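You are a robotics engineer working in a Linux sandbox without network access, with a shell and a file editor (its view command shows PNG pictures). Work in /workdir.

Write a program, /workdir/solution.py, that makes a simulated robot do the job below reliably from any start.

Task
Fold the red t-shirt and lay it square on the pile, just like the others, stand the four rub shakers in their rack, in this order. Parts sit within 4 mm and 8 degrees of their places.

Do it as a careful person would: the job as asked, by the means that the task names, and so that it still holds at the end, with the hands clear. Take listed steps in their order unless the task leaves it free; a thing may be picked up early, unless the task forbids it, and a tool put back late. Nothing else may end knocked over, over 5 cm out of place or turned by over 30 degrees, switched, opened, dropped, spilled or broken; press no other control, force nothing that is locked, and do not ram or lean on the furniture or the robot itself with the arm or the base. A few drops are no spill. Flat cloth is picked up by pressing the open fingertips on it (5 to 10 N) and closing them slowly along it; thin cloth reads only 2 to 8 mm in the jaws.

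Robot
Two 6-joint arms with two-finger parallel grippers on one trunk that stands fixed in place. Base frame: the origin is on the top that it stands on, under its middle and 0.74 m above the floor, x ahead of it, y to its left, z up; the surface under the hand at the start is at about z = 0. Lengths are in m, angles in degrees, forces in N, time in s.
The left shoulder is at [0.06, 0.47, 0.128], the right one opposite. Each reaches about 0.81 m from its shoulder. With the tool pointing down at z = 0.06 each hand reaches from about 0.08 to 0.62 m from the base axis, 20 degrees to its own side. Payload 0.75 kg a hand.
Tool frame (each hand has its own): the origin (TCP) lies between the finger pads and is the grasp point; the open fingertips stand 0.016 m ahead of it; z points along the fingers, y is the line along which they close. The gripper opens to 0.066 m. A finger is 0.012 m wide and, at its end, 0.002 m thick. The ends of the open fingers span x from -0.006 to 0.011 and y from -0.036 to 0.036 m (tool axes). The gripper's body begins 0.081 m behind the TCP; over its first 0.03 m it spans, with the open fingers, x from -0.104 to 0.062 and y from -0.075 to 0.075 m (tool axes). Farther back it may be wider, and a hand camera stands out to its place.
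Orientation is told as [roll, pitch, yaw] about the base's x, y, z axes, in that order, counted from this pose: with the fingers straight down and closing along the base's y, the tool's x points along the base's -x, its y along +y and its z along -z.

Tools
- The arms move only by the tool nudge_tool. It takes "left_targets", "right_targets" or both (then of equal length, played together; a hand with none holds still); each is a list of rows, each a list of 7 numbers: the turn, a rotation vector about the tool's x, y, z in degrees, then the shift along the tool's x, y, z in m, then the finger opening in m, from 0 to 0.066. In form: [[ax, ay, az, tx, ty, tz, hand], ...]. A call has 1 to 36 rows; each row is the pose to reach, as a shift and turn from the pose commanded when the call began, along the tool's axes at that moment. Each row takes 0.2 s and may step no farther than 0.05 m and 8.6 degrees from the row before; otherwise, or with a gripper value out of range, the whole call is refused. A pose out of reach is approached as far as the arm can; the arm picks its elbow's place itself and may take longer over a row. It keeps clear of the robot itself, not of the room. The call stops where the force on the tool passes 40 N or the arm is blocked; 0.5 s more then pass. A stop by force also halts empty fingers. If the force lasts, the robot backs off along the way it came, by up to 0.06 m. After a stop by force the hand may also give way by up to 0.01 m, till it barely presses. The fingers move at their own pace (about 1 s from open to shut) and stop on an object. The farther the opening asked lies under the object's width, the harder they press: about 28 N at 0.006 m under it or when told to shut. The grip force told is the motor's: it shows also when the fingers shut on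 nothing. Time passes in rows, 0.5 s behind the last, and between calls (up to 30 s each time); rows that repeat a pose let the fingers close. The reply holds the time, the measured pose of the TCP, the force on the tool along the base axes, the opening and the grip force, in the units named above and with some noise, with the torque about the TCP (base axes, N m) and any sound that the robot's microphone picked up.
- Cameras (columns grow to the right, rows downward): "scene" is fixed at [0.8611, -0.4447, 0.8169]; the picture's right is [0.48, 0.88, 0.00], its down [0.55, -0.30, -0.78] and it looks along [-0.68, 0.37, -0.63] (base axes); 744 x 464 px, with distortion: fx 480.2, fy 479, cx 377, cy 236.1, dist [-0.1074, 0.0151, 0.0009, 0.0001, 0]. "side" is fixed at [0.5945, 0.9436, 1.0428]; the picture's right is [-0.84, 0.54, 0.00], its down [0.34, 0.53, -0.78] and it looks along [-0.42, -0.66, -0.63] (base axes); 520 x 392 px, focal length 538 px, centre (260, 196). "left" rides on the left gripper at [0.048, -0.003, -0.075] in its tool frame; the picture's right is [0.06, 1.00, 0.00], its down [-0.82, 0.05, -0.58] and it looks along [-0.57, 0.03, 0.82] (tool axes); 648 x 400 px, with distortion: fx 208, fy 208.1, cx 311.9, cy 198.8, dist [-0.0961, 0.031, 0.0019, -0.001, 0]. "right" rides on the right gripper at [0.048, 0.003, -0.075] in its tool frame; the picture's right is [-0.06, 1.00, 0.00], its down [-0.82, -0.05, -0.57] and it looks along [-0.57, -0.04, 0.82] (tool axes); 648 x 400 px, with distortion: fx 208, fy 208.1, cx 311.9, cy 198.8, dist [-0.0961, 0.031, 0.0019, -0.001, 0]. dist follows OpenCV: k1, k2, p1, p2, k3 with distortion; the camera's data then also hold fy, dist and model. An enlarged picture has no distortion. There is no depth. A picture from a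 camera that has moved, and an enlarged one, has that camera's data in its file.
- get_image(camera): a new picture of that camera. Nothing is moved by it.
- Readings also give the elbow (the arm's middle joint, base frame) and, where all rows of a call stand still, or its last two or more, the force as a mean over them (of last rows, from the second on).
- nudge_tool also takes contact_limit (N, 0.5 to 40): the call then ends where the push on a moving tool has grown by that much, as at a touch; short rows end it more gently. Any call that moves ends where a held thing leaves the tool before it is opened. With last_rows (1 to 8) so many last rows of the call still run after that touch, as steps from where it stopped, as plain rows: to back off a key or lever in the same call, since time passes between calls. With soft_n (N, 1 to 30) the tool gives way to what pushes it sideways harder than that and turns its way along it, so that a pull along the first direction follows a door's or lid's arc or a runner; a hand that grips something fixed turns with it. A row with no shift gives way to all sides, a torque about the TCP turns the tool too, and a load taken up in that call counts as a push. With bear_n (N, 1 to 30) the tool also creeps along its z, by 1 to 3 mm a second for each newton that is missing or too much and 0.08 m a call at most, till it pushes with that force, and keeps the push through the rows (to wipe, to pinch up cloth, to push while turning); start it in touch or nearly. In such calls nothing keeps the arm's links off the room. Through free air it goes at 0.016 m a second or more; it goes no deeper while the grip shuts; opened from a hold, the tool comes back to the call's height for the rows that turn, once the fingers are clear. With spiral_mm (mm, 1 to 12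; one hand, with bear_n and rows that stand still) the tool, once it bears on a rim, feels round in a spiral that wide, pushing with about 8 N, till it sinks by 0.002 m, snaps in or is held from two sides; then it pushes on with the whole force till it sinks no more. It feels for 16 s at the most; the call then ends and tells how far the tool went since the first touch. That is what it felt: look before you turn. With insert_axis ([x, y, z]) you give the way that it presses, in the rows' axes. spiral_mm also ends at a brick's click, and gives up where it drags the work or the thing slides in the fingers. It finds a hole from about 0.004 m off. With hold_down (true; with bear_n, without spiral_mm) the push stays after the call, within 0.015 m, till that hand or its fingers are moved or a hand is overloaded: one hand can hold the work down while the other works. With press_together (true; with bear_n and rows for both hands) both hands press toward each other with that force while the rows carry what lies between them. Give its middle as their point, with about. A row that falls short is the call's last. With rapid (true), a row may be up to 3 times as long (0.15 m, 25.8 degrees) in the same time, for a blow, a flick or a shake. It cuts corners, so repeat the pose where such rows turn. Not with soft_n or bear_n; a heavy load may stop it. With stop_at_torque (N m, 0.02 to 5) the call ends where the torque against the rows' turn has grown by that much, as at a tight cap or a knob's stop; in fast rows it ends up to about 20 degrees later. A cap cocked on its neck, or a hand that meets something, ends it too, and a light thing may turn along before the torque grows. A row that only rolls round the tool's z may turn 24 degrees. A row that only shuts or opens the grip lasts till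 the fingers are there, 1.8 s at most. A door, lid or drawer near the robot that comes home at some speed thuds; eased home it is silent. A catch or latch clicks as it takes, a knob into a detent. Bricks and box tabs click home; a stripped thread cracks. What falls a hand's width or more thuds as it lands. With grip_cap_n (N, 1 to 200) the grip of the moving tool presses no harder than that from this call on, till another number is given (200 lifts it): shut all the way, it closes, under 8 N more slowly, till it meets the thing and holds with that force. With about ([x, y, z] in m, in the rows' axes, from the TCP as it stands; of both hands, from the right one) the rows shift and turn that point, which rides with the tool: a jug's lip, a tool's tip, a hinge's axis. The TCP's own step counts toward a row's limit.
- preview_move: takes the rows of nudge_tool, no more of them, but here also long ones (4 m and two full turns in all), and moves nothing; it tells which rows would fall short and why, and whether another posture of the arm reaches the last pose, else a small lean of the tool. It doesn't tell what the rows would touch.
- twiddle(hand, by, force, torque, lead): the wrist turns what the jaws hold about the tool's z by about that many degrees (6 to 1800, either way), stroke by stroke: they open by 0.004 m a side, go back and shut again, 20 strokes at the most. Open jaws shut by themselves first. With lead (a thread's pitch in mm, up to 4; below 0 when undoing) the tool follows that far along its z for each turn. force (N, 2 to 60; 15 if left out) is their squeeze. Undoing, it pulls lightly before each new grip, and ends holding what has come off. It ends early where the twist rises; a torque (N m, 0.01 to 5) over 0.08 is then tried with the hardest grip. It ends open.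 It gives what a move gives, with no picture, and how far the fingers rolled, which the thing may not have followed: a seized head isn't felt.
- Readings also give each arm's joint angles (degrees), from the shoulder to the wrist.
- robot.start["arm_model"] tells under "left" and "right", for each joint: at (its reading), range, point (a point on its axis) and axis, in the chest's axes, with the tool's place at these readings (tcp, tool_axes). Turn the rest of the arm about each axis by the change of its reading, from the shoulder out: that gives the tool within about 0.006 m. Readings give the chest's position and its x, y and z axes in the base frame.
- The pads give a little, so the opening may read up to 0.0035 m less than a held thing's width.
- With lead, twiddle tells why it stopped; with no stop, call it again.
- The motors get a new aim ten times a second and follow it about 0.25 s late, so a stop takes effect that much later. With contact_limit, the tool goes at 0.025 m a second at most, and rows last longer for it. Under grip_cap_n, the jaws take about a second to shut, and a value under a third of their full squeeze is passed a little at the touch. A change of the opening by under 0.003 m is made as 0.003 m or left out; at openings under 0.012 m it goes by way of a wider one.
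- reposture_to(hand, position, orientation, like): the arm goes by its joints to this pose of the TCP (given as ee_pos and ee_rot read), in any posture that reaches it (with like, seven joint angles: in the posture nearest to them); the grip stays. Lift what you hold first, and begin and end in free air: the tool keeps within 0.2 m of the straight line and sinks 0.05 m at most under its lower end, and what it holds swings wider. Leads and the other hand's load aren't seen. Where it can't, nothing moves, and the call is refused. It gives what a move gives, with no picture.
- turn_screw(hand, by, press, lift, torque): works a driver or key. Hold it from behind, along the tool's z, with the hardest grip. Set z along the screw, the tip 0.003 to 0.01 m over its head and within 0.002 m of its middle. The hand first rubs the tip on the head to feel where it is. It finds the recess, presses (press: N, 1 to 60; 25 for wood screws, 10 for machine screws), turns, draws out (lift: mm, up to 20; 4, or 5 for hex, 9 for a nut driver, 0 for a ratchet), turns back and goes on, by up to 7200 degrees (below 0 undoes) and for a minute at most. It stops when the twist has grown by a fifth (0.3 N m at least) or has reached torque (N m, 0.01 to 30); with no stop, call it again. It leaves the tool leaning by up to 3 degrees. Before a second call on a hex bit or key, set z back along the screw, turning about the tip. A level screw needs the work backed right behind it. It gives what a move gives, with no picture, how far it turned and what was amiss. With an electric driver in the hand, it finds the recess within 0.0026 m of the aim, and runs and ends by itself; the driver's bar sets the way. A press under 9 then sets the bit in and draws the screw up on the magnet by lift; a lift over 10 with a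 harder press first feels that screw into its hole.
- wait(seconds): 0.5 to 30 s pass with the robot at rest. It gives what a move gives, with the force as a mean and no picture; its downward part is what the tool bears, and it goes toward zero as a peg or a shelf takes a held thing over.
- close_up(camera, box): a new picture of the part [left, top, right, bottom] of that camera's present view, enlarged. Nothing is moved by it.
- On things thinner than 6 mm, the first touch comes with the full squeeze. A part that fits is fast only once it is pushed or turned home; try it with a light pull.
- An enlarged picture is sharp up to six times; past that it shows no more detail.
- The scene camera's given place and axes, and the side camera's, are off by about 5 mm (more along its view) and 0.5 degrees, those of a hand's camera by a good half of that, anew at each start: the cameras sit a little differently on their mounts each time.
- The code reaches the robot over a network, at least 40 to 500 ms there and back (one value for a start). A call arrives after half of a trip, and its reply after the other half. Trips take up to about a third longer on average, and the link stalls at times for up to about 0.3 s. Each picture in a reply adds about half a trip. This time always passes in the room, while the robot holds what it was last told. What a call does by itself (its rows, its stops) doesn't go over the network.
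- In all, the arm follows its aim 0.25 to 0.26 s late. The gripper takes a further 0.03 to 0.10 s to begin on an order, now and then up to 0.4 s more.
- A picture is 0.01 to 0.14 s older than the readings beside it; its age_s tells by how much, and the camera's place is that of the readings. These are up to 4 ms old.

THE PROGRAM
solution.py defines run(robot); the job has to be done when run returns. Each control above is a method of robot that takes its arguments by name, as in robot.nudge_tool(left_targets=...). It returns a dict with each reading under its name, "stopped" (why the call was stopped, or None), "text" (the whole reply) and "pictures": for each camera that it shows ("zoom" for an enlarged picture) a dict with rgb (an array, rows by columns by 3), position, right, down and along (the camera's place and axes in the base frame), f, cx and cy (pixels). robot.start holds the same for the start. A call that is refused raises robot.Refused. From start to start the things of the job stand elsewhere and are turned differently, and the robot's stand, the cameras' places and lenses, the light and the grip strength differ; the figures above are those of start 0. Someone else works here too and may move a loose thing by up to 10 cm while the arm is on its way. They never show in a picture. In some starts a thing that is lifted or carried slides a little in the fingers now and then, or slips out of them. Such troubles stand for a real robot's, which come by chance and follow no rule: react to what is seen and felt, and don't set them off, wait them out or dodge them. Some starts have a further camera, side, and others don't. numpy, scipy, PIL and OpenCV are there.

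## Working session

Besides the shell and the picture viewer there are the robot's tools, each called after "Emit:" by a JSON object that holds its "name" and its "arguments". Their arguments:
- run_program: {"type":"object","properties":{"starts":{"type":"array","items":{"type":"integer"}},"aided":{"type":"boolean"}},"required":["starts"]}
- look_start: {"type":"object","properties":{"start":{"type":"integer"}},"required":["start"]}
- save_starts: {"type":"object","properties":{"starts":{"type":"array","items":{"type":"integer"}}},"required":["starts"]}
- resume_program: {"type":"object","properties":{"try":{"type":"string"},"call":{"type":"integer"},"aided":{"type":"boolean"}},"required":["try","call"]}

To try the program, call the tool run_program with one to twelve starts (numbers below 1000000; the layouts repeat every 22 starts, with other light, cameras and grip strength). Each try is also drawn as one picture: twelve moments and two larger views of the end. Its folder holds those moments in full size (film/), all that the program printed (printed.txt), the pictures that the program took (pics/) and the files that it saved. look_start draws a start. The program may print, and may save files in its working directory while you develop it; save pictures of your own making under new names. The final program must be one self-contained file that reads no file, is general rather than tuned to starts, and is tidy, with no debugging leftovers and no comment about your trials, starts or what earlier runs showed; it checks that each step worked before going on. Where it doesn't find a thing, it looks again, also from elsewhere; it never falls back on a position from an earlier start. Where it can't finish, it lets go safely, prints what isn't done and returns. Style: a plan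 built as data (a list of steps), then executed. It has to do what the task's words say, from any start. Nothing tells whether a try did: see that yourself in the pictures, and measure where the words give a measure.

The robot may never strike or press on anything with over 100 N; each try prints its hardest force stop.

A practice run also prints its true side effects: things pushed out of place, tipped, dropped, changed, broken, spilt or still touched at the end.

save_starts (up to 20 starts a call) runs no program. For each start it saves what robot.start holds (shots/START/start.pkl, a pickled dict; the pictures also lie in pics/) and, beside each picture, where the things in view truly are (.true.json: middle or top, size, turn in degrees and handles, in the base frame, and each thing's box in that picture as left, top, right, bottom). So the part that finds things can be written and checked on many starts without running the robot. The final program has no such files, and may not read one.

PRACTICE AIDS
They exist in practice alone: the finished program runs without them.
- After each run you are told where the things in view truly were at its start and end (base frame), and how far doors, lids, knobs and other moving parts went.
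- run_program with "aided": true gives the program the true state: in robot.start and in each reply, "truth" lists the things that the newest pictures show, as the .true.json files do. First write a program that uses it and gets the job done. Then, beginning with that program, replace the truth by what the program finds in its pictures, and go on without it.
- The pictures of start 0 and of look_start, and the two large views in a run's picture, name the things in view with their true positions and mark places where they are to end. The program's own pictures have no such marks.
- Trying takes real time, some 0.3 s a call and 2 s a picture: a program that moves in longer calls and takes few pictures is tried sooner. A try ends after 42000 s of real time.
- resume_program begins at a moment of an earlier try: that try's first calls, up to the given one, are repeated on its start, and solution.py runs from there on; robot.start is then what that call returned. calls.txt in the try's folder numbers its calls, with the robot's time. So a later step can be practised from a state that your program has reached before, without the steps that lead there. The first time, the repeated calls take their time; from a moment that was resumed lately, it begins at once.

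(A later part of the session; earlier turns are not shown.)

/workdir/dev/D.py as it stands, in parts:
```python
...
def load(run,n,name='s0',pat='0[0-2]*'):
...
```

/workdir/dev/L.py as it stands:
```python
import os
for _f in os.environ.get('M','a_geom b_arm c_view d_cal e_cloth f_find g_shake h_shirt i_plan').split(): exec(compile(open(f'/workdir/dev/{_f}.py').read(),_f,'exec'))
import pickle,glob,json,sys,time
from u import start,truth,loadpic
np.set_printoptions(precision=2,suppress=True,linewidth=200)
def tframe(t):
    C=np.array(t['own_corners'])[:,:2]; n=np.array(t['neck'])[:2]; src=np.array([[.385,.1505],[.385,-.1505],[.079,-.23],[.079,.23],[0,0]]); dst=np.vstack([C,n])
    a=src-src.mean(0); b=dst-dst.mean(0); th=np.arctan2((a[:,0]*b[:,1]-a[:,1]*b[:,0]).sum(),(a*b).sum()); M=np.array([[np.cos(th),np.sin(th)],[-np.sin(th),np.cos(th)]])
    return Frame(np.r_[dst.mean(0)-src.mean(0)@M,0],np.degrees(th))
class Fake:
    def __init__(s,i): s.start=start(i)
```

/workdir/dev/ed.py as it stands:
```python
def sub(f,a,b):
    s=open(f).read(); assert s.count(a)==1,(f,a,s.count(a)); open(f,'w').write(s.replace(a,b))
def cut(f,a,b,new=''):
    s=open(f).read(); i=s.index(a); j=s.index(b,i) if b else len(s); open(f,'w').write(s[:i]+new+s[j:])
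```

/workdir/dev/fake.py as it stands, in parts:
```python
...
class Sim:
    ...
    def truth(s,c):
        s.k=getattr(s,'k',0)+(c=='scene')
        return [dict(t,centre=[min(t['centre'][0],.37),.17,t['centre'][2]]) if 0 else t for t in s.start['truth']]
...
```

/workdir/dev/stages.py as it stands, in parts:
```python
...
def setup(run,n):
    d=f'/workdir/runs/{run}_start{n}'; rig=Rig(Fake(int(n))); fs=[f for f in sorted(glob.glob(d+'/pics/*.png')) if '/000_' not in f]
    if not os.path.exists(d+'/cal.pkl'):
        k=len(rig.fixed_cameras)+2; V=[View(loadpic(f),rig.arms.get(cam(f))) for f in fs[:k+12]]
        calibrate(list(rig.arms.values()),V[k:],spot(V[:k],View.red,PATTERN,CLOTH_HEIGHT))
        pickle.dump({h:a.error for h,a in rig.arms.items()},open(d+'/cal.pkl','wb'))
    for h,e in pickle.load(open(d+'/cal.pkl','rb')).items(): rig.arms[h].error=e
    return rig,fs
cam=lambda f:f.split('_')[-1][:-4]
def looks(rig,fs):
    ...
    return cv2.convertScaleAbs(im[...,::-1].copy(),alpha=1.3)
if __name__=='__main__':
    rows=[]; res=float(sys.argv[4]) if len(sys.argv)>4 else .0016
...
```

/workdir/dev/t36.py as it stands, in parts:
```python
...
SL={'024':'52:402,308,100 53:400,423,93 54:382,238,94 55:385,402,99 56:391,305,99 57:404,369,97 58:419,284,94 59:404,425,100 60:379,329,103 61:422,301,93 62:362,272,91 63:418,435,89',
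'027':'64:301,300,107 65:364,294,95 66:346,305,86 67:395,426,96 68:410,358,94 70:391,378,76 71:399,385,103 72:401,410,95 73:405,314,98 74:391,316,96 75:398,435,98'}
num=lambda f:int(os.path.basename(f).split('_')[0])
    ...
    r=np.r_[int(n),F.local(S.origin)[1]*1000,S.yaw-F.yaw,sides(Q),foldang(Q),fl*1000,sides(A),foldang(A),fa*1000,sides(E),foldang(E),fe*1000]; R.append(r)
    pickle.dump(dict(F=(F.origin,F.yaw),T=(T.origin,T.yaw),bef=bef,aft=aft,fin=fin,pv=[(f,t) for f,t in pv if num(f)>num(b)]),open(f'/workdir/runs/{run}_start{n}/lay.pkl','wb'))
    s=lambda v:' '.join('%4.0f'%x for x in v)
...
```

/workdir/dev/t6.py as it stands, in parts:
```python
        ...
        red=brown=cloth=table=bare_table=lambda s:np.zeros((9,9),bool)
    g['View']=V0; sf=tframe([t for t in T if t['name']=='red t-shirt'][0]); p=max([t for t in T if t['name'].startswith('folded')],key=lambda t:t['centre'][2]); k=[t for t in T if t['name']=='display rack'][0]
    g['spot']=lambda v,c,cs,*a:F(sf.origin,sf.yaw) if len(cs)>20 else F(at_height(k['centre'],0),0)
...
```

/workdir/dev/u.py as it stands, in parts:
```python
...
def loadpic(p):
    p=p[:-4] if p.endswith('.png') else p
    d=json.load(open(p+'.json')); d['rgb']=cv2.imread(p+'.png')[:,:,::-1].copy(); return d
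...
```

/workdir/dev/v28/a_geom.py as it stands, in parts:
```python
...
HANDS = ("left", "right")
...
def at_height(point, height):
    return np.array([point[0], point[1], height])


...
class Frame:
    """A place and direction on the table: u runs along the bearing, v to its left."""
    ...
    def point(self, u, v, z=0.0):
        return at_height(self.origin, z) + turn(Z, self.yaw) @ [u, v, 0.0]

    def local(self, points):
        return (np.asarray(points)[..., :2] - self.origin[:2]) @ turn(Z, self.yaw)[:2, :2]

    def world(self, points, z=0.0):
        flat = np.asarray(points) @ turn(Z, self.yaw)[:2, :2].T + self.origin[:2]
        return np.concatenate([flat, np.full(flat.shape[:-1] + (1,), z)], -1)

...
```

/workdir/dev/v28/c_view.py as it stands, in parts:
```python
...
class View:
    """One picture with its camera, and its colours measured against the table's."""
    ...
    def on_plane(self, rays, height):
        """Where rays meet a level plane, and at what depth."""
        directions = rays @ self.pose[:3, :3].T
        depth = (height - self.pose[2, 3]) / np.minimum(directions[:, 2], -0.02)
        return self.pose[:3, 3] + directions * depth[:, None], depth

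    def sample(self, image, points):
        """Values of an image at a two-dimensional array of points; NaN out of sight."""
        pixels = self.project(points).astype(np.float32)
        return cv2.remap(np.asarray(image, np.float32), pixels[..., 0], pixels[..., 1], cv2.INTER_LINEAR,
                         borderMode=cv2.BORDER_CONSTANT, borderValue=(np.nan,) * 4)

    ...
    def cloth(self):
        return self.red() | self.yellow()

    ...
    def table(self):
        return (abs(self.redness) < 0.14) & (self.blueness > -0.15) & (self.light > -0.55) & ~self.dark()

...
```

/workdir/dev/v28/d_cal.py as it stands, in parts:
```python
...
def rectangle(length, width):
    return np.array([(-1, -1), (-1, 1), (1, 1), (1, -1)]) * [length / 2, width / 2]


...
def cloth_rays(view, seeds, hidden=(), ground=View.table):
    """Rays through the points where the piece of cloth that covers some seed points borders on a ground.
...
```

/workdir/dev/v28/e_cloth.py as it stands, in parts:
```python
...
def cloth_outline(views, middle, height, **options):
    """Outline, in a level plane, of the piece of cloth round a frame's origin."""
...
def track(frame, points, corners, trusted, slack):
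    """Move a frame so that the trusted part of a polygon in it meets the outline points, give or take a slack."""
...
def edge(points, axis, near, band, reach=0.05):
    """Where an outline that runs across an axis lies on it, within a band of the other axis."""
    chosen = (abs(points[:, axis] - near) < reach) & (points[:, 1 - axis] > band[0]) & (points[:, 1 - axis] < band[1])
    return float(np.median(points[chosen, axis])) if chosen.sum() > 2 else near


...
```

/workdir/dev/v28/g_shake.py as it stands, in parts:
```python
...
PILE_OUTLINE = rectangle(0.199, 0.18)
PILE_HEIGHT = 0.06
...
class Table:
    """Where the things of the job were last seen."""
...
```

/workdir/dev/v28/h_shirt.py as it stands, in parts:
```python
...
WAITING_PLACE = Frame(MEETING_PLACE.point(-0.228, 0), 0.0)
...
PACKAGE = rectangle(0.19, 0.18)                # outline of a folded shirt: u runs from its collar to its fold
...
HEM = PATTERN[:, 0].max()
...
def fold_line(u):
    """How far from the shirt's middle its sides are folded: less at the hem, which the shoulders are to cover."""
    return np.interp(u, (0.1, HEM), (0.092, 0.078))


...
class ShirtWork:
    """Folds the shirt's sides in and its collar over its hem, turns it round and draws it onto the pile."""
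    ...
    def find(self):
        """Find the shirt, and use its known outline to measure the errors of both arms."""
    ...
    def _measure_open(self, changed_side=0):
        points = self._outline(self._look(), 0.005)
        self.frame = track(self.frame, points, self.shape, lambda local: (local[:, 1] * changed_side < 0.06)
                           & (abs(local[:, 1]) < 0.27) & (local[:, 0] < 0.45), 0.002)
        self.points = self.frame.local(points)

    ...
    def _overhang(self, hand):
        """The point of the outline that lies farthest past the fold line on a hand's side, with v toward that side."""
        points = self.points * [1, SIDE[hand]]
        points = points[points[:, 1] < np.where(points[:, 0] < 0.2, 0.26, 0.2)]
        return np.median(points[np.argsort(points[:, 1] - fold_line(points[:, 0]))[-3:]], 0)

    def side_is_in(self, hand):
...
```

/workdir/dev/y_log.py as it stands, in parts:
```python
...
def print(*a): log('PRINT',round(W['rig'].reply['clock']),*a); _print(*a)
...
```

View /tmp/a.png

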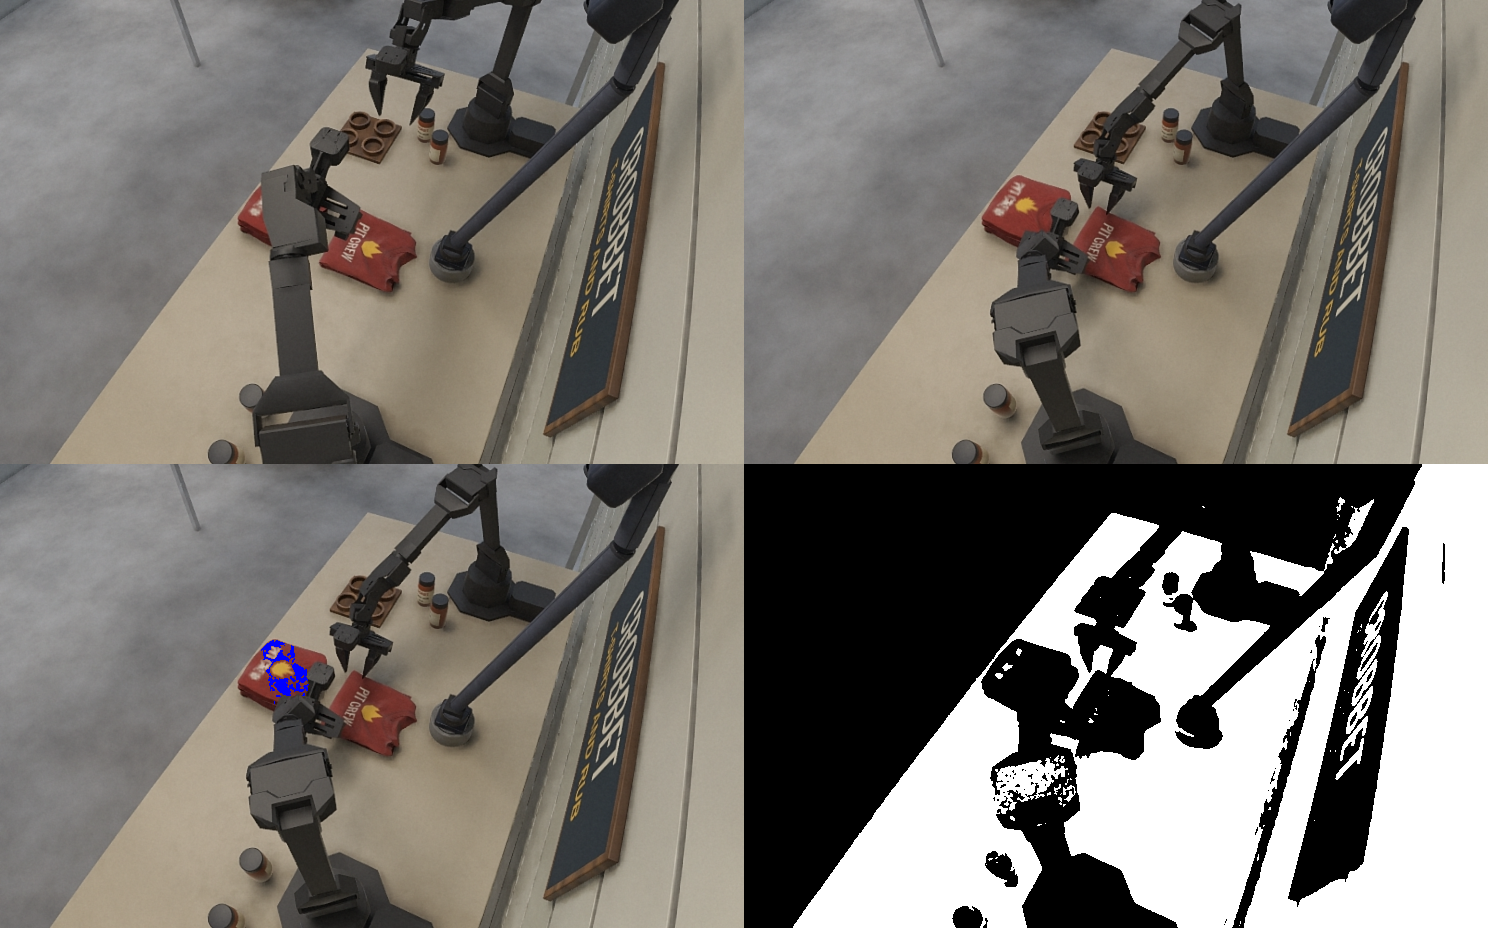

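Emit:
{"name": "save_starts", "arguments": {"starts": [76,77,78,79,80,81,82,83,84,85,86,92]}}

```text
shots/76: start.pkl, pics/000_scene.true.json, pics/000_right.true.json, pics/000_left.true.json, pics/000_side.true.json
shots/77: start.pkl, pics/000_scene.true.json, pics/000_right.true.json, pics/000_left.true.json, pics/000_side.true.json
shots/78: start.pkl, pics/000_scene.true.json, pics/000_right.true.json, pics/000_left.true.json, pics/000_side.true.json
shots/79: start.pkl, pics/000_scene.true.json, pics/000_right.true.json, pics/000_left.true.json, pics/000_side.true.json
shots/80: start.pkl, pics/000_scene.true.json, pics/000_right.true.json, pics/000_left.true.json, pics/000_side.true.json
shots/81: start.pkl, pics/000_scene.true.json, pics/000_right.true.json, pics/000_left.true.json, pics/000_side.true.json
shots/82: start.pkl, pics/000_scene.true.json, pics/000_right.true.json, pics/000_left.true.json, pics/000_side.true.json
shots/83: start.pkl, pics/000_scene.true.json, pics/000_right.true.json, pics/000_left.true.json, pics/000_side.true.json
shots/84: start.pkl, pics/000_scene.true.json, pics/000_right.true.json, pics/000_left.true.json, pics/000_side.true.json
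shots/85: start.pkl, pics/000_scene.true.json, pics/000_right.true.json, pics/000_left.true.json, pics/000_side.true.json
shots/86: start.pkl, pics/000_scene.true.json, pics/000_right.true.json, pics/000_left.true.json, pics/000_side.true.json
shots/92: start.pkl, pics/000_scene.true.json, pics/000_right.true.json, pics/000_left.true.json, pics/000_side.true.json
```

```bash
cd /workdir/dev; python3 -W ignore neat.py 029 76:368,270,102 77:394,400,97 78:398,292,97 79:415,369,99 80:427,286,89 81:416,415,99 82:395,335,101 83:419,298,92 84:332,272,99 86:303,308,98 92:360,403,81
```

```text
76 306_left.png beyond slab (collar,right,fold,left) mm [ 4. -2.  6. 11.]
77 248_left.png beyond slab (collar,right,fold,left) mm [-0. 10.  8.  0.]
78 249_left.png beyond slab (collar,right,fold,left) mm [-2. 10.  6.  1.]
79 227_left.png beyond slab (collar,right,fold,left) mm [-0. -9. -3. 15.]
80 246_left.png beyond slab (collar,right,fold,left) mm [ 6. 10. -3.  7.]
81 310_left.png beyond slab (collar,right,fold,left) mm [ 7. -4. -4. 20.]
82 251_left.png beyond slab (collar,right,fold,left) mm [ 3. 13.  4.  9.]
83 281_left.png beyond slab (collar,right,fold,left) mm [ 6.  6. -2.  3.]
84 289_left.png beyond slab (collar,right,fold,left) mm [ 2.  3.  2. 18.]
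86 265_left.png beyond slab (collar,right,fold,left) mm [-5. 25.  9. -5.]
92 234_left.png beyond slab (collar,right,fold,left) mm [-3. -2.  5. 25.]
```

View /tmp/a.png

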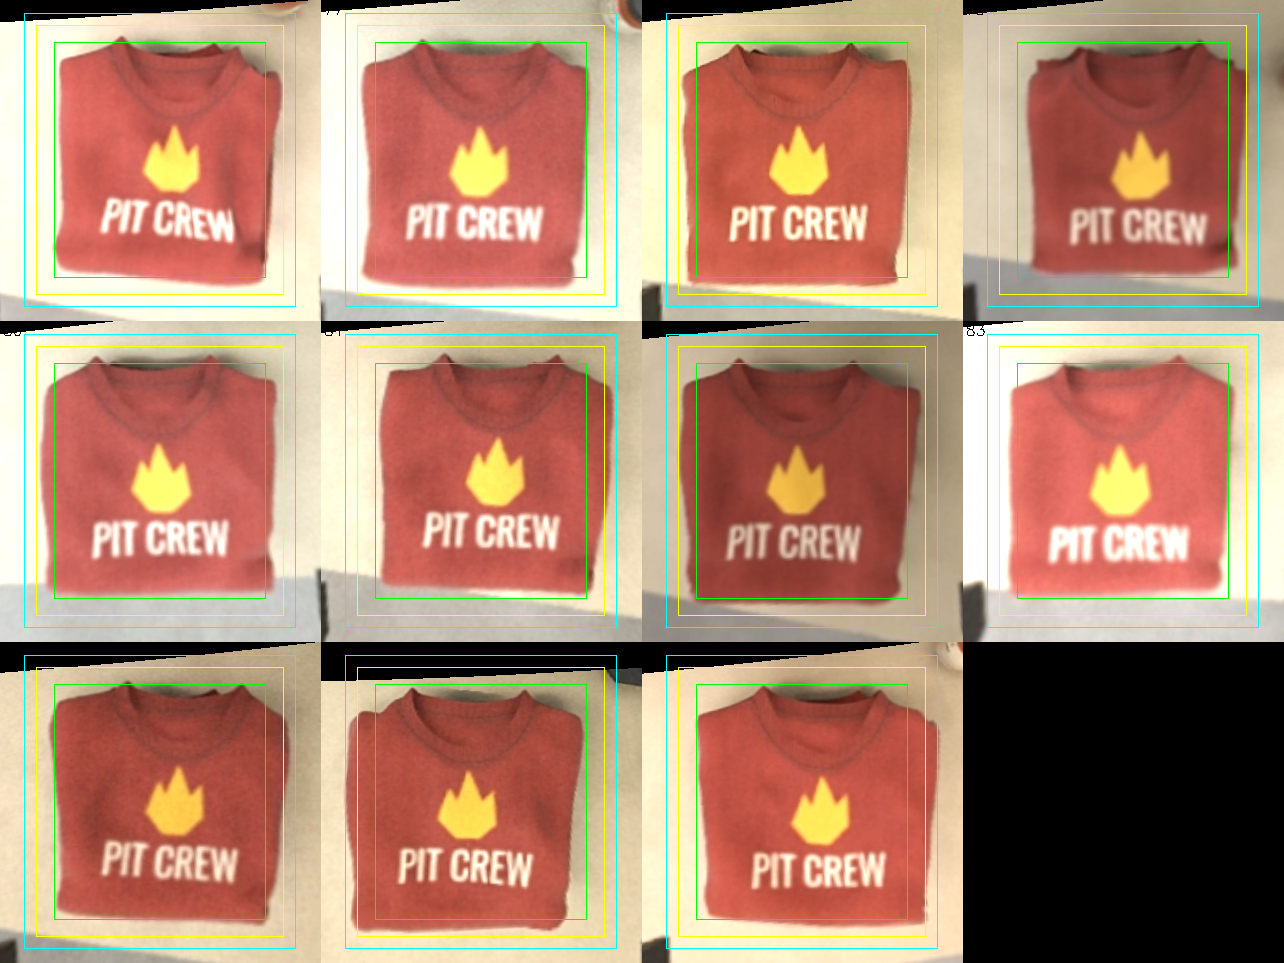

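```bash
cd /workdir/dev; python3 - <<'EOF'
from ed import *
sub('t36.py',"'027':","'029':'76:368,270,102 77:394,400,97 78:398,292,97 79:415,369,99 80:427,286,89 81:416,415,99 82:395,335,101 83:419,298,92 84:332,272,99 86:303,308,98 92:360,403,81',\n'027':")
EOF
python3 -W ignore t36.py | sed -n '13,23p;35,40p'; for d in ../runs/026_start*; do echo $d; grep -E "^ pile|T fetched|T laid|T turned|halved" $d/log.txt | awk '/T turned/{f=1} f' | awk '{print} /T laid/{exit}' | cut -c1-220 | tail -6; done | head -90
```

```text
  76   -1    3 | pre    3   -0  169  178   95    1    5    7 | laid    5   -0  187  178  110   -7    5    5 | end    8    3  187  178  101   -6    2   10
  77    1   -6 | pre    3   -1  177  183   97    2   -5    1 | laid   -4   -4  195  180  103    1   -4    2 | end   -5   -6  193  181  108   -0    4   -2
  78    1    6 | pre    2    6  182  196   96    1   -6    3 | laid   -9   -9  196  182  106    1   -0   -2 | end   -4   -6  192  183  106    0    3   -3
  79   -2   -6 | pre    2   -1  170  179   95   -1   -0    6 | laid    5    0  187  175  102   -1   10    7 | end   12    9  186  171   97   -0    8   15
  80    0    1 | pre   -6   -1  192  194   95    1    3   -2 | laid   -4   -6  194  192  100    1    3   -0 | end   -1   -1  196  189   96    1   -0    1
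  81   -3   -3 | pre    2  -10  176  194   96    1   -5   -5 | laid    9    3  199  183  101   -2    0    8 | end   13    7  197  182   92   -2   -5   11
  82   -6    1 | pre   -1    4  182  193   97    1   -8   -3 | laid   -8  -10  208  184  105    1   -1   -5 | end   -1   -6  201  182  104    0    2   -5
  83   -2    1 | pre   -1   -1  167  175   96   -0   -3   -1 | laid   -2   -7  193  184  102    4    3   -1 | end   -2   -6  189  183   96    3    2   -2
  84   -3   -1 | pre    9   -0  191  183   96    3    0   10 | laid    4    4  207  187  106   -1    2   12 | end    8    7  201  184  100   -2    2   13
  86   -1    6 | pre    1    6  187  196   97    1   -7    1 | laid  -20  -16  211  191  101    4   -4  -11 | end  -13  -17  198  184  108    2    7  -12
  92   -9   -4 | pre   -9  -11  189  206   93   -1    3   -4 | laid    4    4  206  190  107   -2    9   10 | end   14   12  204  188  104   -3   10   16
  69   -2    1 | pre    1   -0  181  187   95    1   -2    1 | laid   -2   -4  197  182  103    1    1    2 | end    2    0  193  180   99    0    1    5
  11    7    5 | pre    4    5    8    8    1    2    5    5 | laid    6    4    6    5    3    3    5    6 | end    7    6    6    4    5    2    8    8
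cols: n dv dyaw | c_collar c_fold w_collar w_fold fold_u fold_ang flame_u flame_v
../runs/026_start12
T turned corners [[-82, -88], [93, -82], [86, 88], [-89, 77]] hem [[-78, -39], [-80, 9]] neck [-84, -1] top 0.036 slabs [178, 39, 0.8] [[210, 244], [203, 249]]
 pile [381, 289, 7.1]
 pile [413, 46, 2.7]
T fetched corners [[-322, -73], [-147, -77], [-145, 93], [-320, 93]] hem [[-315, -24], [-315, 24]] neck [-320, 14] top 0.036 slabs [414, 45, 4.0] [[5, -2], [-2, 5]]
 halved [178, 39, 1.3] [-91, 93] [86, 101, -88, -90]
T laid corners [[-94, -97], [90, -88], [80, 80], [-106, 71]] hem [[-88, -42], [-102, 7]] neck [-81, -21] top 0.095 slabs [414, 45, 4.0] [[5, -2], [-2, 5]]
../runs/026_start14
T turned corners [[-91, -77], [93, -96], [92, 87], [-92, 75]] hem [[-77, -15], [-79, 15]] neck [-71, -4] top 0.039 slabs [182, 40, 6.8] [[253, 206], [248, 214]]
 pile [403, 279, 2.6]
 pile [415, 43, 0.0]
T fetched corners [[-314, -88], [-129, -85], [-152, 97], [-333, 63]] hem [[-308, -25], [-313, 5]] neck [-303, -13] top 0.039 slabs [415, 41, 0.0] [[5, 0], [-1, 6]]
 halved [182, 40, 7.0] [-95, 96] [98, 90, -100, -96]
T laid corners [[-92, -86], [96, -90], [87, 91], [-103, 67]] hem [[-83, -24], [-90, 14]] neck [-62, -9] top 0.094 slabs [415, 41, 0.0] [[5, 0], [-1, 6]]
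../runs/026_start16
T turned corners [[-85, -81], [94, -91], [92, 82], [-86, 81]] hem [[-56, -18], [-60, 18]] neck [-92, 4] top 0.038 slabs [182, 39, 3.5] [[213, 270], [208, 276]]
 pile [375, 321, -0.9]
 pile [411, 45, -0.7]
T fetched corners [[-310, -93], [-131, -92], [-143, 80], [-321, 68]] hem [[-285, -29], [-291, 7]] neck [-322, -9] top 0.038 slabs [412, 46, 0.0] [[6, 0], [-1, 6]]
 halved [182, 39, 3.4] [-97, 97] [96, 91, -97, -92]
T laid corners [[-71, -99], [92, -88], [94, 92], [-73, 94]] hem [[-69, -25], [-55, 26]] neck [-83, 12] top 0.095 slabs [412, 46, 0.0] [[6, 0], [-1, 6]]
../runs/026_start18
T turned corners [[-83, -74], [102, -82], [92, 86], [-79, 87]] hem [[-55, -35], [-58, 25]] neck [-87, 14] top 0.037 slabs [185, 38, 7.9] [[190, 201], [185, 207]]
 pile [337, 262, -4.2]
 pile [411, 46, 0.3]
T fetched corners [[-306, -89], [-121, -74], [-151, 92], [-322, 72]] hem [[-283, -46], [-293, 13]] neck [-320, -1] top 0.037 slabs [417, 47, 1.0] [[5, 0], [-1, 7]]
 halved [185, 38, 7.6] [-97, 96] [92, 102, -91, -90]
T laid corners [[-71, -106], [96, -87], [90, 80], [-72, 87]] hem [[-67, -39], [-58, 16]] neck [-89, 5] top 0.093 slabs [417, 47, 1.0] [[5, 0], [-1, 7]]
../runs/026_start19
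 pile [414, 49, 1.5]
T fetched corners [[-323, -83], [-150, -98], [-137, 87], [-317, 88]] hem [[-301, -20], [-299, 30]] neck [-328, -1] top 0.04 slabs [416, 47, 2.0] [[6, -1], [0, 7]]
 halved [179, 39, -0.1] [-98, 97] [104, 100, -105, -109]
 pile [415, 48, 1.7]
 halved [183, 48, -2.5] [-95, 96] [104, 88, -108, -93]
T laid corners [[-73, -93], [93, -88], [94, 90], [-72, 105]] hem [[-66, -19], [-71, 33]] neck [-85, 2] top 0.094 slabs [417, 47, 2.0] [[5, -1], [-1, 7]]
../runs/026_start20
T turned corners [[-83, -85], [81, -87], [78, 97], [-90, 78]] hem [[-78, -23], [-77, 17]] neck [-93, -9] top 0.056 slabs [177, 42, -2.3] [[131, 258], [124, 265]]
 pile [325, 293, 0.9]
 pile [415, 47, 1.3]
T fetched corners [[-319, -80], [-155, -94], [-145, 90], [-314, 83]] hem [[-310, -18], [-305, 22]] neck [-323, -3] top 0.056 slabs [407, 51, 2.0] [[5, -1], [-2, 6]]
 halved [177, 41, -1.7] [-91, 94] [90, 107, -88, -95]
T laid corners [[-60, -110], [94, -96], [87, 88], [-86, 83]] hem [[-69, -21], [-84, 40]] neck [-78, -21] top 0.098 slabs [407, 51, 2.0] [[5, -1], [-2, 6]]
../runs/026_start26
T turned corners [[84, -93], [88, 79], [-98, 61], [-94, -85]] hem [[-85, -32], [-76, -3]] neck [-49, 4] top 0.047 slabs [178, 40, -1.4] [[191, 349], [186, 357]]
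 pile [370, 390, -21.0]
 pile [413, 48, -1.0]
T fetched corners [[-148, -100], [-143, 73], [-329, 55], [-326, -91]] hem [[-316, -38], [-308, -8]] neck [-281, -2] top 0.047 slabs [410, 42, -1.0] [[5, 1], [-1, 7]]
 halved [178, 41, -1.3] [-95, 95] [95, 85, -89, -93]
T laid corners [[-88, -87], [96, -85], [94, 86], [-97, 76]] hem [[-83, -33], [-84, 12]] neck [-47, 7] top 0.105 slabs [410, 42, -1.0] [[5, 1], [-1, 7]]
../runs/026_start33
T turned corners [[83, -90], [80, 93], [-83, 87], [-88, -80]] hem [[-77, -21], [-72, 35]] neck [-95, -2] top 0.038 slabs [185, 40, -0.6] [[203, 354], [195, 358]]
 pile [394, 389, 10.4]
 pile [414, 47, 2.6]
T fetched corners [[-150, -92], [-138, 91], [-301, 98], [-320, -68]] hem [[-303, -10], [-294, 46]] neck [-320, 10] top 0.038 slabs [410, 51, 4.0] [[5, -2], [-2, 5]]
 halved [185, 41, -0.8] [-93, 95] [88, 93, -100, -95]
T laid corners [[-85, -83], [84, -91], [87, 88], [-79, 94]] hem [[-83, -25], [-73, 38]] neck [-86, -6] top 0.095 slabs [410, 51, 4.0] [[5, -2], [-2, 5]]
../runs/026_start34
T turned corners [[-82, -89], [89, -90], [90, 82], [-93, 71]] hem [[-78, -24], [-82, 18]] neck [-66, 3] top 0.056 slabs [178, 46, 5.2] [[228, 220], [222, 225]]
 pile [380, 289, 7.4]
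 pile [411, 44, -0.5]
T fetched corners [[-310, -88], [-138, -76], [-150, 96], [-332, 72]] hem [[-310, -23], [-318, 20]] neck [-300, 5] top 0.056 slabs [412, 43, 1.0] [[5, 0], [-2, 6]]
 halved [178, 46, 5.5] [-91, 93] [91, 88, -88, -92]
T laid corners [[-90, -86], [90, -88], [92, 84], [-99, 77]] hem [[-86, -22], [-91, 24]] neck [-73, 7] top 0.093 slabs [412, 43, 1.0] [[5, 0], [-2, 6]]
../runs/026_start36
T turned corners [[-87, -89], [89, -94], [96, 75], [-87, 73]] hem [[-54, -13], [-61, 23]] neck [-92, 1] top 0.036 slabs [179, 36, 1.3] [[236, 233], [230, 241]]
 pile [402, 280, 2.0]
 pile [413, 46, 1.2]
T fetched corners [[-323, -86], [-147, -93], [-138, 76], [-322, 76]] hem [[-290, -10], [-296, 26]] neck [-327, 4] top 0.036 slabs [414, 42, 2.0] [[6, -1], [-1, 7]]
 halved [179, 31, 2.3] [-97, 97] [87, 103, -91, -85]
T laid corners [[-69, -106], [90, -95], [94, 73], [-83, 85]] hem [[-65, -14], [-69, 25]] neck [-87, -7] top 0.094 slabs [414, 42, 2.0] [[6, -1], [-1, 7]]
../runs/026_start4
T turned corners [[79, -97], [119, 81], [-104, 64], [-100, -86]] hem [[-27, 24], [-3, 66]] neck [-107, -17] top 0.029 slabs [168, 45, 1.5] [[218, 333], [214, 341]]
 pile [371, 390, -20.5]
 pile [413, 42, -1.8]
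T fetched corners [[-156, -92], [-127, 88], [-348, 58], [-335, -92]] hem [[-269, 23], [-247, 65]] neck [-346, -23] top 0.029 slabs [408, 37, -2.0] [[5, 0], [-1, 6]]
 halved [167, 45, 1.8] [-109, 113] [79, 111, -89, -103]
T laid corners [[-88, -126], [78, -105], [77, 89], [-146, 23]] hem [[-65, -8], [-12, 84]] neck [-120, -63] top 0.093 slabs [408, 37, -2.0] [[5, 0], [-1, 6]]
../runs/026_start8
T turned corners [[-79, -90], [90, -90], [85, 82], [-81, 81]] hem [[-71, -34], [-75, 28]] neck [-84, -4] top 0.038 slabs [181, 44, 8.0] [[249, 224], [243, 230]]
 pile [390, 309, 7.7]
 pile [413, 46, 1.8]
T fetched corners [[-300, -86], [-131, -68], [-155, 102], [-319, 84]] hem [[-297, -30], [-308, 32]] neck [-313, -1] top 0.038 slabs [412, 40, 2.0] [[5, -1], [-1, 6]]
 halved [181, 43, 8.3] [-91, 94] [90, 103, -91, -92]
T laid corners [[-80, -90], [95, -97], [92, 84], [-84, 83]] hem [[-72, -31], [-81, 29]] neck [-73, -6] top 0.094 slabs [412, 40, 2.0] [[5, -1], [-1, 6]]
```

```bash
cd /workdir/dev; cat > t42.py <<'EOF'
from stages import *
SL={'024':'52:402,308,100 53:400,423,93 55:385,402,99 56:391,305,99 57:404,369,97 58:419,284,94 59:404,425,100 60:379,329,103 61:422,301,93 63:418,435,89',
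'029':'76:368,270,102 77:394,400,97 78:398,292,97 79:415,369,99 80:427,286,89 81:416,415,99 82:395,335,101 83:419,298,92 84:332,272,99 86:303,308,98 92:360,403,81',
'027':'65:364,294,95 66:346,305,86 67:395,426,96 68:410,358,94 70:391,378,76 71:399,385,103 72:401,410,95 73:405,314,98 74:391,316,96 75:398,435,98'}
def carve(V,mid,h,k=5,**o):
    out=[]
    for v in V:
        s,d=v.on_plane(cloth_rays(v,mid.world(rectangle(.09,.09),h),**o),h); keep=d<.7
        for w in V:
            if w is not v and len(s): keep&=~(w.sample(cv2.erode(w.table().astype(np.uint8),np.ones((k,k))),s[None])[0]>.5)
        out.append(s[keep,:2])
    return np.vstack(out)
def bar(Q,m):
    S=Frame(m,0)
    for _ in range(3): S=track(S,Q,PACKAGE,lambda l:(abs(l)<.13).all(1),.008)
    P=S.local(Q); fold=edge(P,0,.095,(-.06,.06),.03); l,r=(edge(P,1,s*.09,(fold-.05,fold-.015)) for s in(1,-1))
    return S,S.point(fold-.018,(l+r)/2),l-r,P
if __name__=='__main__':
  old={int(r[0]):r for r in np.load('t36.npy')}; R=[]
  for run in SL:
    for a in SL[run].split():
        n=a.split(':')[0]; rig,fs=setup(run,n); a,b,m=looks(rig,fs)[-1]; D=pickle.load(open(f'/workdir/runs/{run}_start{n}/lay.pkl','rb')); F=Frame(*D['F'])
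        V=[View(loadpic(f),rig.arms[cam(f)]) for f in (a,b)]; hid=[F.world(s*PILE_OUTLINE,z) for s in(.6,1.1) for z in(0,PILE_HEIGHT)]
        S0,c0,w0,_=bar(cloth_outline(V,WAITING_PLACE,.01,hidden=hid),m); S1,c1,w1,P=bar(carve(V,WAITING_PLACE,.01,hidden=hid),m)
        # pile from the same two views: near edges
        e=[]
        for v,side in zip(V,(1,-1)):
            s,d=v.on_plane(cloth_rays(v,F.world(rectangle(.09,.09),.05),ground=lambda v:~v.cloth()),.03); q=F.local(s); e.append(edge(q,1,side*.09,(-.05,.07),.03))
        r=old[int(n)]; row=[int(n),*(S1.local(c1)-S1.local(c0))*1000,S1.local(S1.origin)[1]*1000-S1.local(c0)[1]*1000,S1.yaw-S0.yaw,w0*1000,w1*1000,sum(e)*500,(e[0]-e[1])*1000,r[11],r[12],r[19],r[20],r[2],r[1]]; R.append(row)
        print(' '.join('%5.0f'%x for x in row),flush=True)
  R=np.array(R); np.save('t42.npy',R); print('n du dv dv_frame dyaw w0 w1 pile_dv pile_w | laid c,f | end c,f | dyaw dv'); print(R.mean(0).round(1)); print(R.std(0).round(1))
EOF
python3 -W ignore t42.py
```

```text
   52    -0     2     2    -0   188   184     5   183    -5    -3     3     6     6     8
   53    -0    -0    -2     1   184   182     2   182    -1    -0     3     4     1     4
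   55     0     3     3     0   193   185     5   182   -11    -4    -7    -5    -5     6
   56     0    -1     3    -0   177   175     6   182    -7    -6    -5    -5     2     4
   57     0    -5    -4     0   182   167     5   180    -8    -9    -6    -4    -1     3
   58     0     0     0     0   184   181     6   183    -6    -3     1     2     2     6
   59    -0    -0     8    -1   168   168     4   182     7    -2     9     5    -1    -8
   60     0     1     1     1   188   186     4   183    -5    -2    -3     1     5    -8
   61    -0    -0     1     0   187   186     4   183    -4    -3    -4    -4     1    -4
   63    -0    -1     1    -0   175   173     4   180    -1    -2     4     3    -6    -8
   76     0     0     0    -0   177   177     5   183     5    -0     8     3     3    -1
   77    -0     0     1     0   183   181     5   181    -4    -4    -5    -6    -6     1
   78    -0    -6    -6     0   195   180     5   180    -9    -9    -4    -6     6     1
   79     0     1     1     0   179   177     5   183     5     0    12     9    -6    -2
   80    -0    -0     1     0   193   191     5   184    -4    -6    -1    -1     1     0
   81    -0     7     9     0   194   179     6   183     9     3    13     7    -3    -3
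   82     0    -8    -4    -0   194   173     5   184    -8   -10    -1    -6     1    -6
   83     0    -0     1    -1   175   174     5   183    -2    -7    -2    -6     1    -2
   84    -0     0    -0     1   183   180     5   182     4     4     8     7    -1    -3
   86     0    -7    -7     0   197   181     5   181   -20   -16   -13   -17     6    -1
   92     0    10    10    -0   207   182     4   181     4     4    14    12    -4    -9
   65     0    -0     0    -0   180   177     6   181     3    -2     7     4     8    -7
   66     0     0    -0    -0   181   179     4   182    -8    -6    -4    -5    10   -16
   67     0     4     2    -0   180   171     5   182     4     1     9     7    -7    12
   68     0     0     0    -0   181   179     5   183    -2    -4    -1    -2     4    -4
   70    -0     0     1     1   180   177     3   183    -1    -0    10     6    -5   -11
   71     0     7     5     0   192   178     5   182     1     2     8     7   -12    14
   72     0     0     1     0   183   181     5   182    -6   -10    -2    -2    -0    -5
   73    -0   -11   -11     1   205   179     4   181    -6    -9    -1    -6     8   -10
   74    -0     0     1     0   182   180     5   184     5    -1    12     9    -2     5
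   75     0    -1     3    -1   173   171     4   180     5    -1     8     2    -2    -5
n du dv dv_frame dyaw w0 w1 pile_dv pile_w | laid c,f | end c,f | dyaw dv
[ 70.1  -0.   -0.2   0.6   0.  185.1 178.5   4.8 182.1  -2.1  -3.4   2.2   0.5   0.1  -1.5]
[10.6  0.1  4.1  4.2  0.4  8.8  5.3  0.8  1.1  6.2  4.6  6.8  6.4  5.   6.8]
```

```bash
cd /workdir/dev; cat > t43.py <<'EOF'
from t42 import *
G=ShirtWork.find.__globals__; oldf=G['cloth_outline']; R=[]
for run in ('029','027','024'):
  for a in SL[run].split():
    n=a.split(':')[0]; rig,fs=setup(run,n); Ls=looks(rig,fs); T=truth(int(n))
    p=max([t for t in T if t['name'].startswith('folded')],key=lambda t:t['centre'][2]); tb=Table(rig); tb.pile=Frame(at_height(p['centre'],0),p['yaw']-90)
    sf=tframe([t for t in T if t['name']=='red t-shirt'][0]); W=[ShirtWork(rig,tb,None) for _ in range(2)]
    for w in W: w.frame=sf
    hands=list(HANDS); out=[]
    for x,y,m in Ls:
        V=[View(loadpic(f),rig.arms[cam(f)]) for f in (x,y)]; res=[]
        for w,f in zip(W,(oldf,carve)):
            G['cloth_outline']=f; w._look=lambda:V
            if hands: ok=w.side_is_in(hands[0]); u,v=w._overhang(hands[0]); res.append((ok,u,v-fold_line(u)))
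            else:
                w._measure_open(); res.append([edge(w.points,1,s*fold_line(b[0]),b) for b in((.015,.045),(.3,.37)) for s in(1,-1)]+[edge(w.points,0,HEM,(-.03,.03))])
        G['cloth_outline']=oldf
        if not hands: break
        if res[0][2]<.1: out.append(f"{hands[0][0]}{'TF'[not res[0][0]]}{'TF'[not res[1][0]]} u{res[0][1]*100:.0f}/{res[1][1]*100:.0f} {res[0][2]*1000:.0f}/{res[1][2]*1000:.0f}")
        if res[0][0]: hands.pop(0)
    e=np.array(res)*1000; R.append(e); print(n,' | '.join(out),' || ',e[1].round().astype(int),(e[1]-e[0]).round().astype(int),flush=True)
R=np.array(R); print(R.mean(0),R.std(0))
EOF
python3 -W ignore t43.py
```

```text
76 lFF u35/35 68/68 | lTT u11/24 6/2 | rFF u34/34 84/82 | rTT u12/37 10/7  ||  [ 80 -90  75 -86 384] [-10  -1  -1   0   0]
77 lFF u35/35 64/64 | lTT u21/22 5/-3 | rFF u34/34 86/85 | rTT u36/24 17/11  ||  [ 81 -88  75 -89 383] [-7  1 -3  0  0]
78 lFF u34/34 67/67 | lTT u28/21 9/3 | rFF u34/34 84/87 | rTT u36/36 17/17  ||  [ 91 -83  80 -92 384] [ 0  1 -1  0  0]
79 lFF u34/34 70/70 | lTT u37/34 3/-2 | rFF u33/33 79/79 | rTT u14/31 11/10  ||  [ 85 -85  72 -90 382] [ 1 11 -3 -1  0]
80 lFF u34/34 68/68 | lTT u16/24 8/4 | rFF u34/34 82/81 | rTT u10/25 16/14  ||  [ 94 -95  76 -89 383] [ 0  1 -3  1  0]
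81 lFF u34/34 62/62 | lTT u15/23 6/1 | rFF u35/35 81/81 | rTT u11/36 12/9  ||  [ 92 -86  74 -86 383] [ 2  2 -2 -1  0]
82 lFF u34/34 65/65 | lTT u24/38 0/-2 | rFF u35/34 79/80 | rTT u12/33 15/10  ||  [ 88 -89  75 -86 383] [0 9 0 1 0]
83 lFF u34/34 66/66 | lTT u27/36 4/-1 | rFF u34/34 82/82 | rTT u13/37 11/8  ||  [ 80 -90  75 -86 383] [ 0  0 -2 -1  0]
84 lFF u34/34 65/65 | lTT u16/26 5/3 | rFF u34/33 87/88 | rTT u38/35 15/9  ||  [ 93 -88  75 -89 383] [ 0  1 -2  1  0]
86 lFF u34/34 67/67 | lTT u11/24 11/3 | rFF u34/34 78/78 | rTT u34/34 16/6  ||  [ 92 -92  76 -87 383] [-6 -1 -1  1  0]
92 lFF u34/34 66/66 | lTT u11/18 9/-4 | rFF u34/34 80/80 | rTT u28/36 13/9  ||  [ 92 -88  72 -85 383] [-5  8 -2  0  0]
65 lFF u34/34 67/67 | lTT u33/30 6/-0 | rFF u34/34 81/82 | rTT u18/35 10/8  ||  [ 89 -87  78 -86 383] [ 0  1 -4  0  0]
66 lFF u35/35 64/64 | lTT u15/34 5/-0 | rFF u34/35 82/81 | rTT u11/34 11/5  ||  [ 89 -86  77 -83 383] [1 1 0 0 0]
67 lFF u34/34 63/63 | lTT u15/5 1/-3 | rFF u34/34 82/81 | rTT u16/33 13/7  ||  [ 84 -86  72 -84 383] [-2  2 -3  0  0]
68 lFF u35/35 68/68 | lTT u16/29 9/7 | rFF u34/34 84/82 | rTT u11/36 10/7  ||  [ 90 -87  81 -85 383] [-1  7 -2  0  0]
70 lFF u34/34 65/65 | lTT u23/26 7/-1 | rFF u34/34 85/85 | rTT u24/37 12/10  ||  [ 82 -89  76 -88 383] [-4  1 -4 -1  0]
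71 lFF u35/35 66/66 | lTT u15/22 4/2 | rFF u33/33 82/81 | rTT u21/32 7/6  ||  [ 90 -78  74 -83 382] [ 1  2 -3  1  0]
72 lFF u35/35 66/66 | lTT u15/3 5/-2 | rFF u33/33 75/73 | rTT u37/32 17/8  ||  [ 82 -81  74 -88 383] [-1  1 -2  1  0]
73 lFF u34/34 66/66 | lTT u30/25 8/5 | rFF u34/34 82/82 | rTT u11/34 17/8  ||  [ 82 -91  79 -85 385] [-4  1 -4  0  0]
74 lFF u35/35 60/60 | lTT u30/25 10/1 | rFF u33/33 92/93 | rTT u37/37 19/19  ||  [ 83 -86  77 -95 384] [-3  2 -1 -1  0]
75 lFF u36/36 65/65 | lTT u12/18 15/-1 | rFF u34/34 82/82 | rTT u28/36 12/11  ||  [ 92 -86  64 -86 382] [-8  2 -5 -1  0]
52 lFF u34/34 65/65 | lTT u18/22 6/-2 | rFF u34/34 85/85 | rTT u10/35 16/11  ||  [ 81 -92  73 -87 383] [ 2 11 -3 -1  0]
53 lFF u34/34 66/66 | lTT u34/24 8/0 | rFF u34/34 83/82 | rTT u12/37 13/8  ||  [ 91 -90  79 -85 385] [ 1  2 -3 -1  0]
55 lFF u34/34 67/67 | lTT u15/5 7/-0 | rFF u34/34 86/85 | rTT u32/36 14/12  ||  [ 91 -87  76 -88 384] [ 1  2 -2  0  0]
56 lFF u35/35 64/64 | lTT u11/3 6/-4 | rFF u34/33 83/81 | rTT u37/33 15/14  ||  [ 94 -88  67 -91 384] [ 2  9 -4  1  0]
57 lFF u34/34 69/69 | lTT u22/5 0/-4 | rFF u34/34 85/83 | rTT u11/37 11/3  ||  [ 89 -77  70 -83 384] [ 2  8 -2  0  0]
58 lFF u35/35 66/66 | lTT u14/36 6/1 | rFF u34/34 79/77 | rTT u27/34 13/8  ||  [ 93 -89  77 -86 382] [ 2  2 -2  0  0]
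59 lFF u34/34 68/68 | lTT u13/5 5/-1 | rFF u34/34 82/81 | rTT u16/33 11/7  ||  [ 92 -87  69 -83 383] [ 3  1 -3  1  0]
60 lFF u34/34 65/65 | lTT u12/19 7/-2 | rFF u34/34 80/80 | rTT u30/26 16/13  ||  [ 92 -87  76 -89 384] [ 0  2 -3  1  0]
61 lFF u35/35 67/67 | lTT u38/23 6/-0 | rFF u34/34 84/81 | rTT u27/34 16/13  ||  [ 90 -98  79 -91 383] [ 3  3  0  0 -1]
63 lFF u34/34 68/68 | lTT u14/35 5/-4 | rFF u34/34 83/82 | rTT u29/37 14/8  ||  [ 84 -87  75 -85 382] [-2  9  0  1  0]
[[ 89.02 -90.65  77.06 -87.08 383.1 ]
 [ 88.02 -87.42  74.84 -86.98 383.14]] [[4.5  5.08 3.31 2.83 0.79]
 [4.64 4.08 3.65 2.78 0.73]]
```

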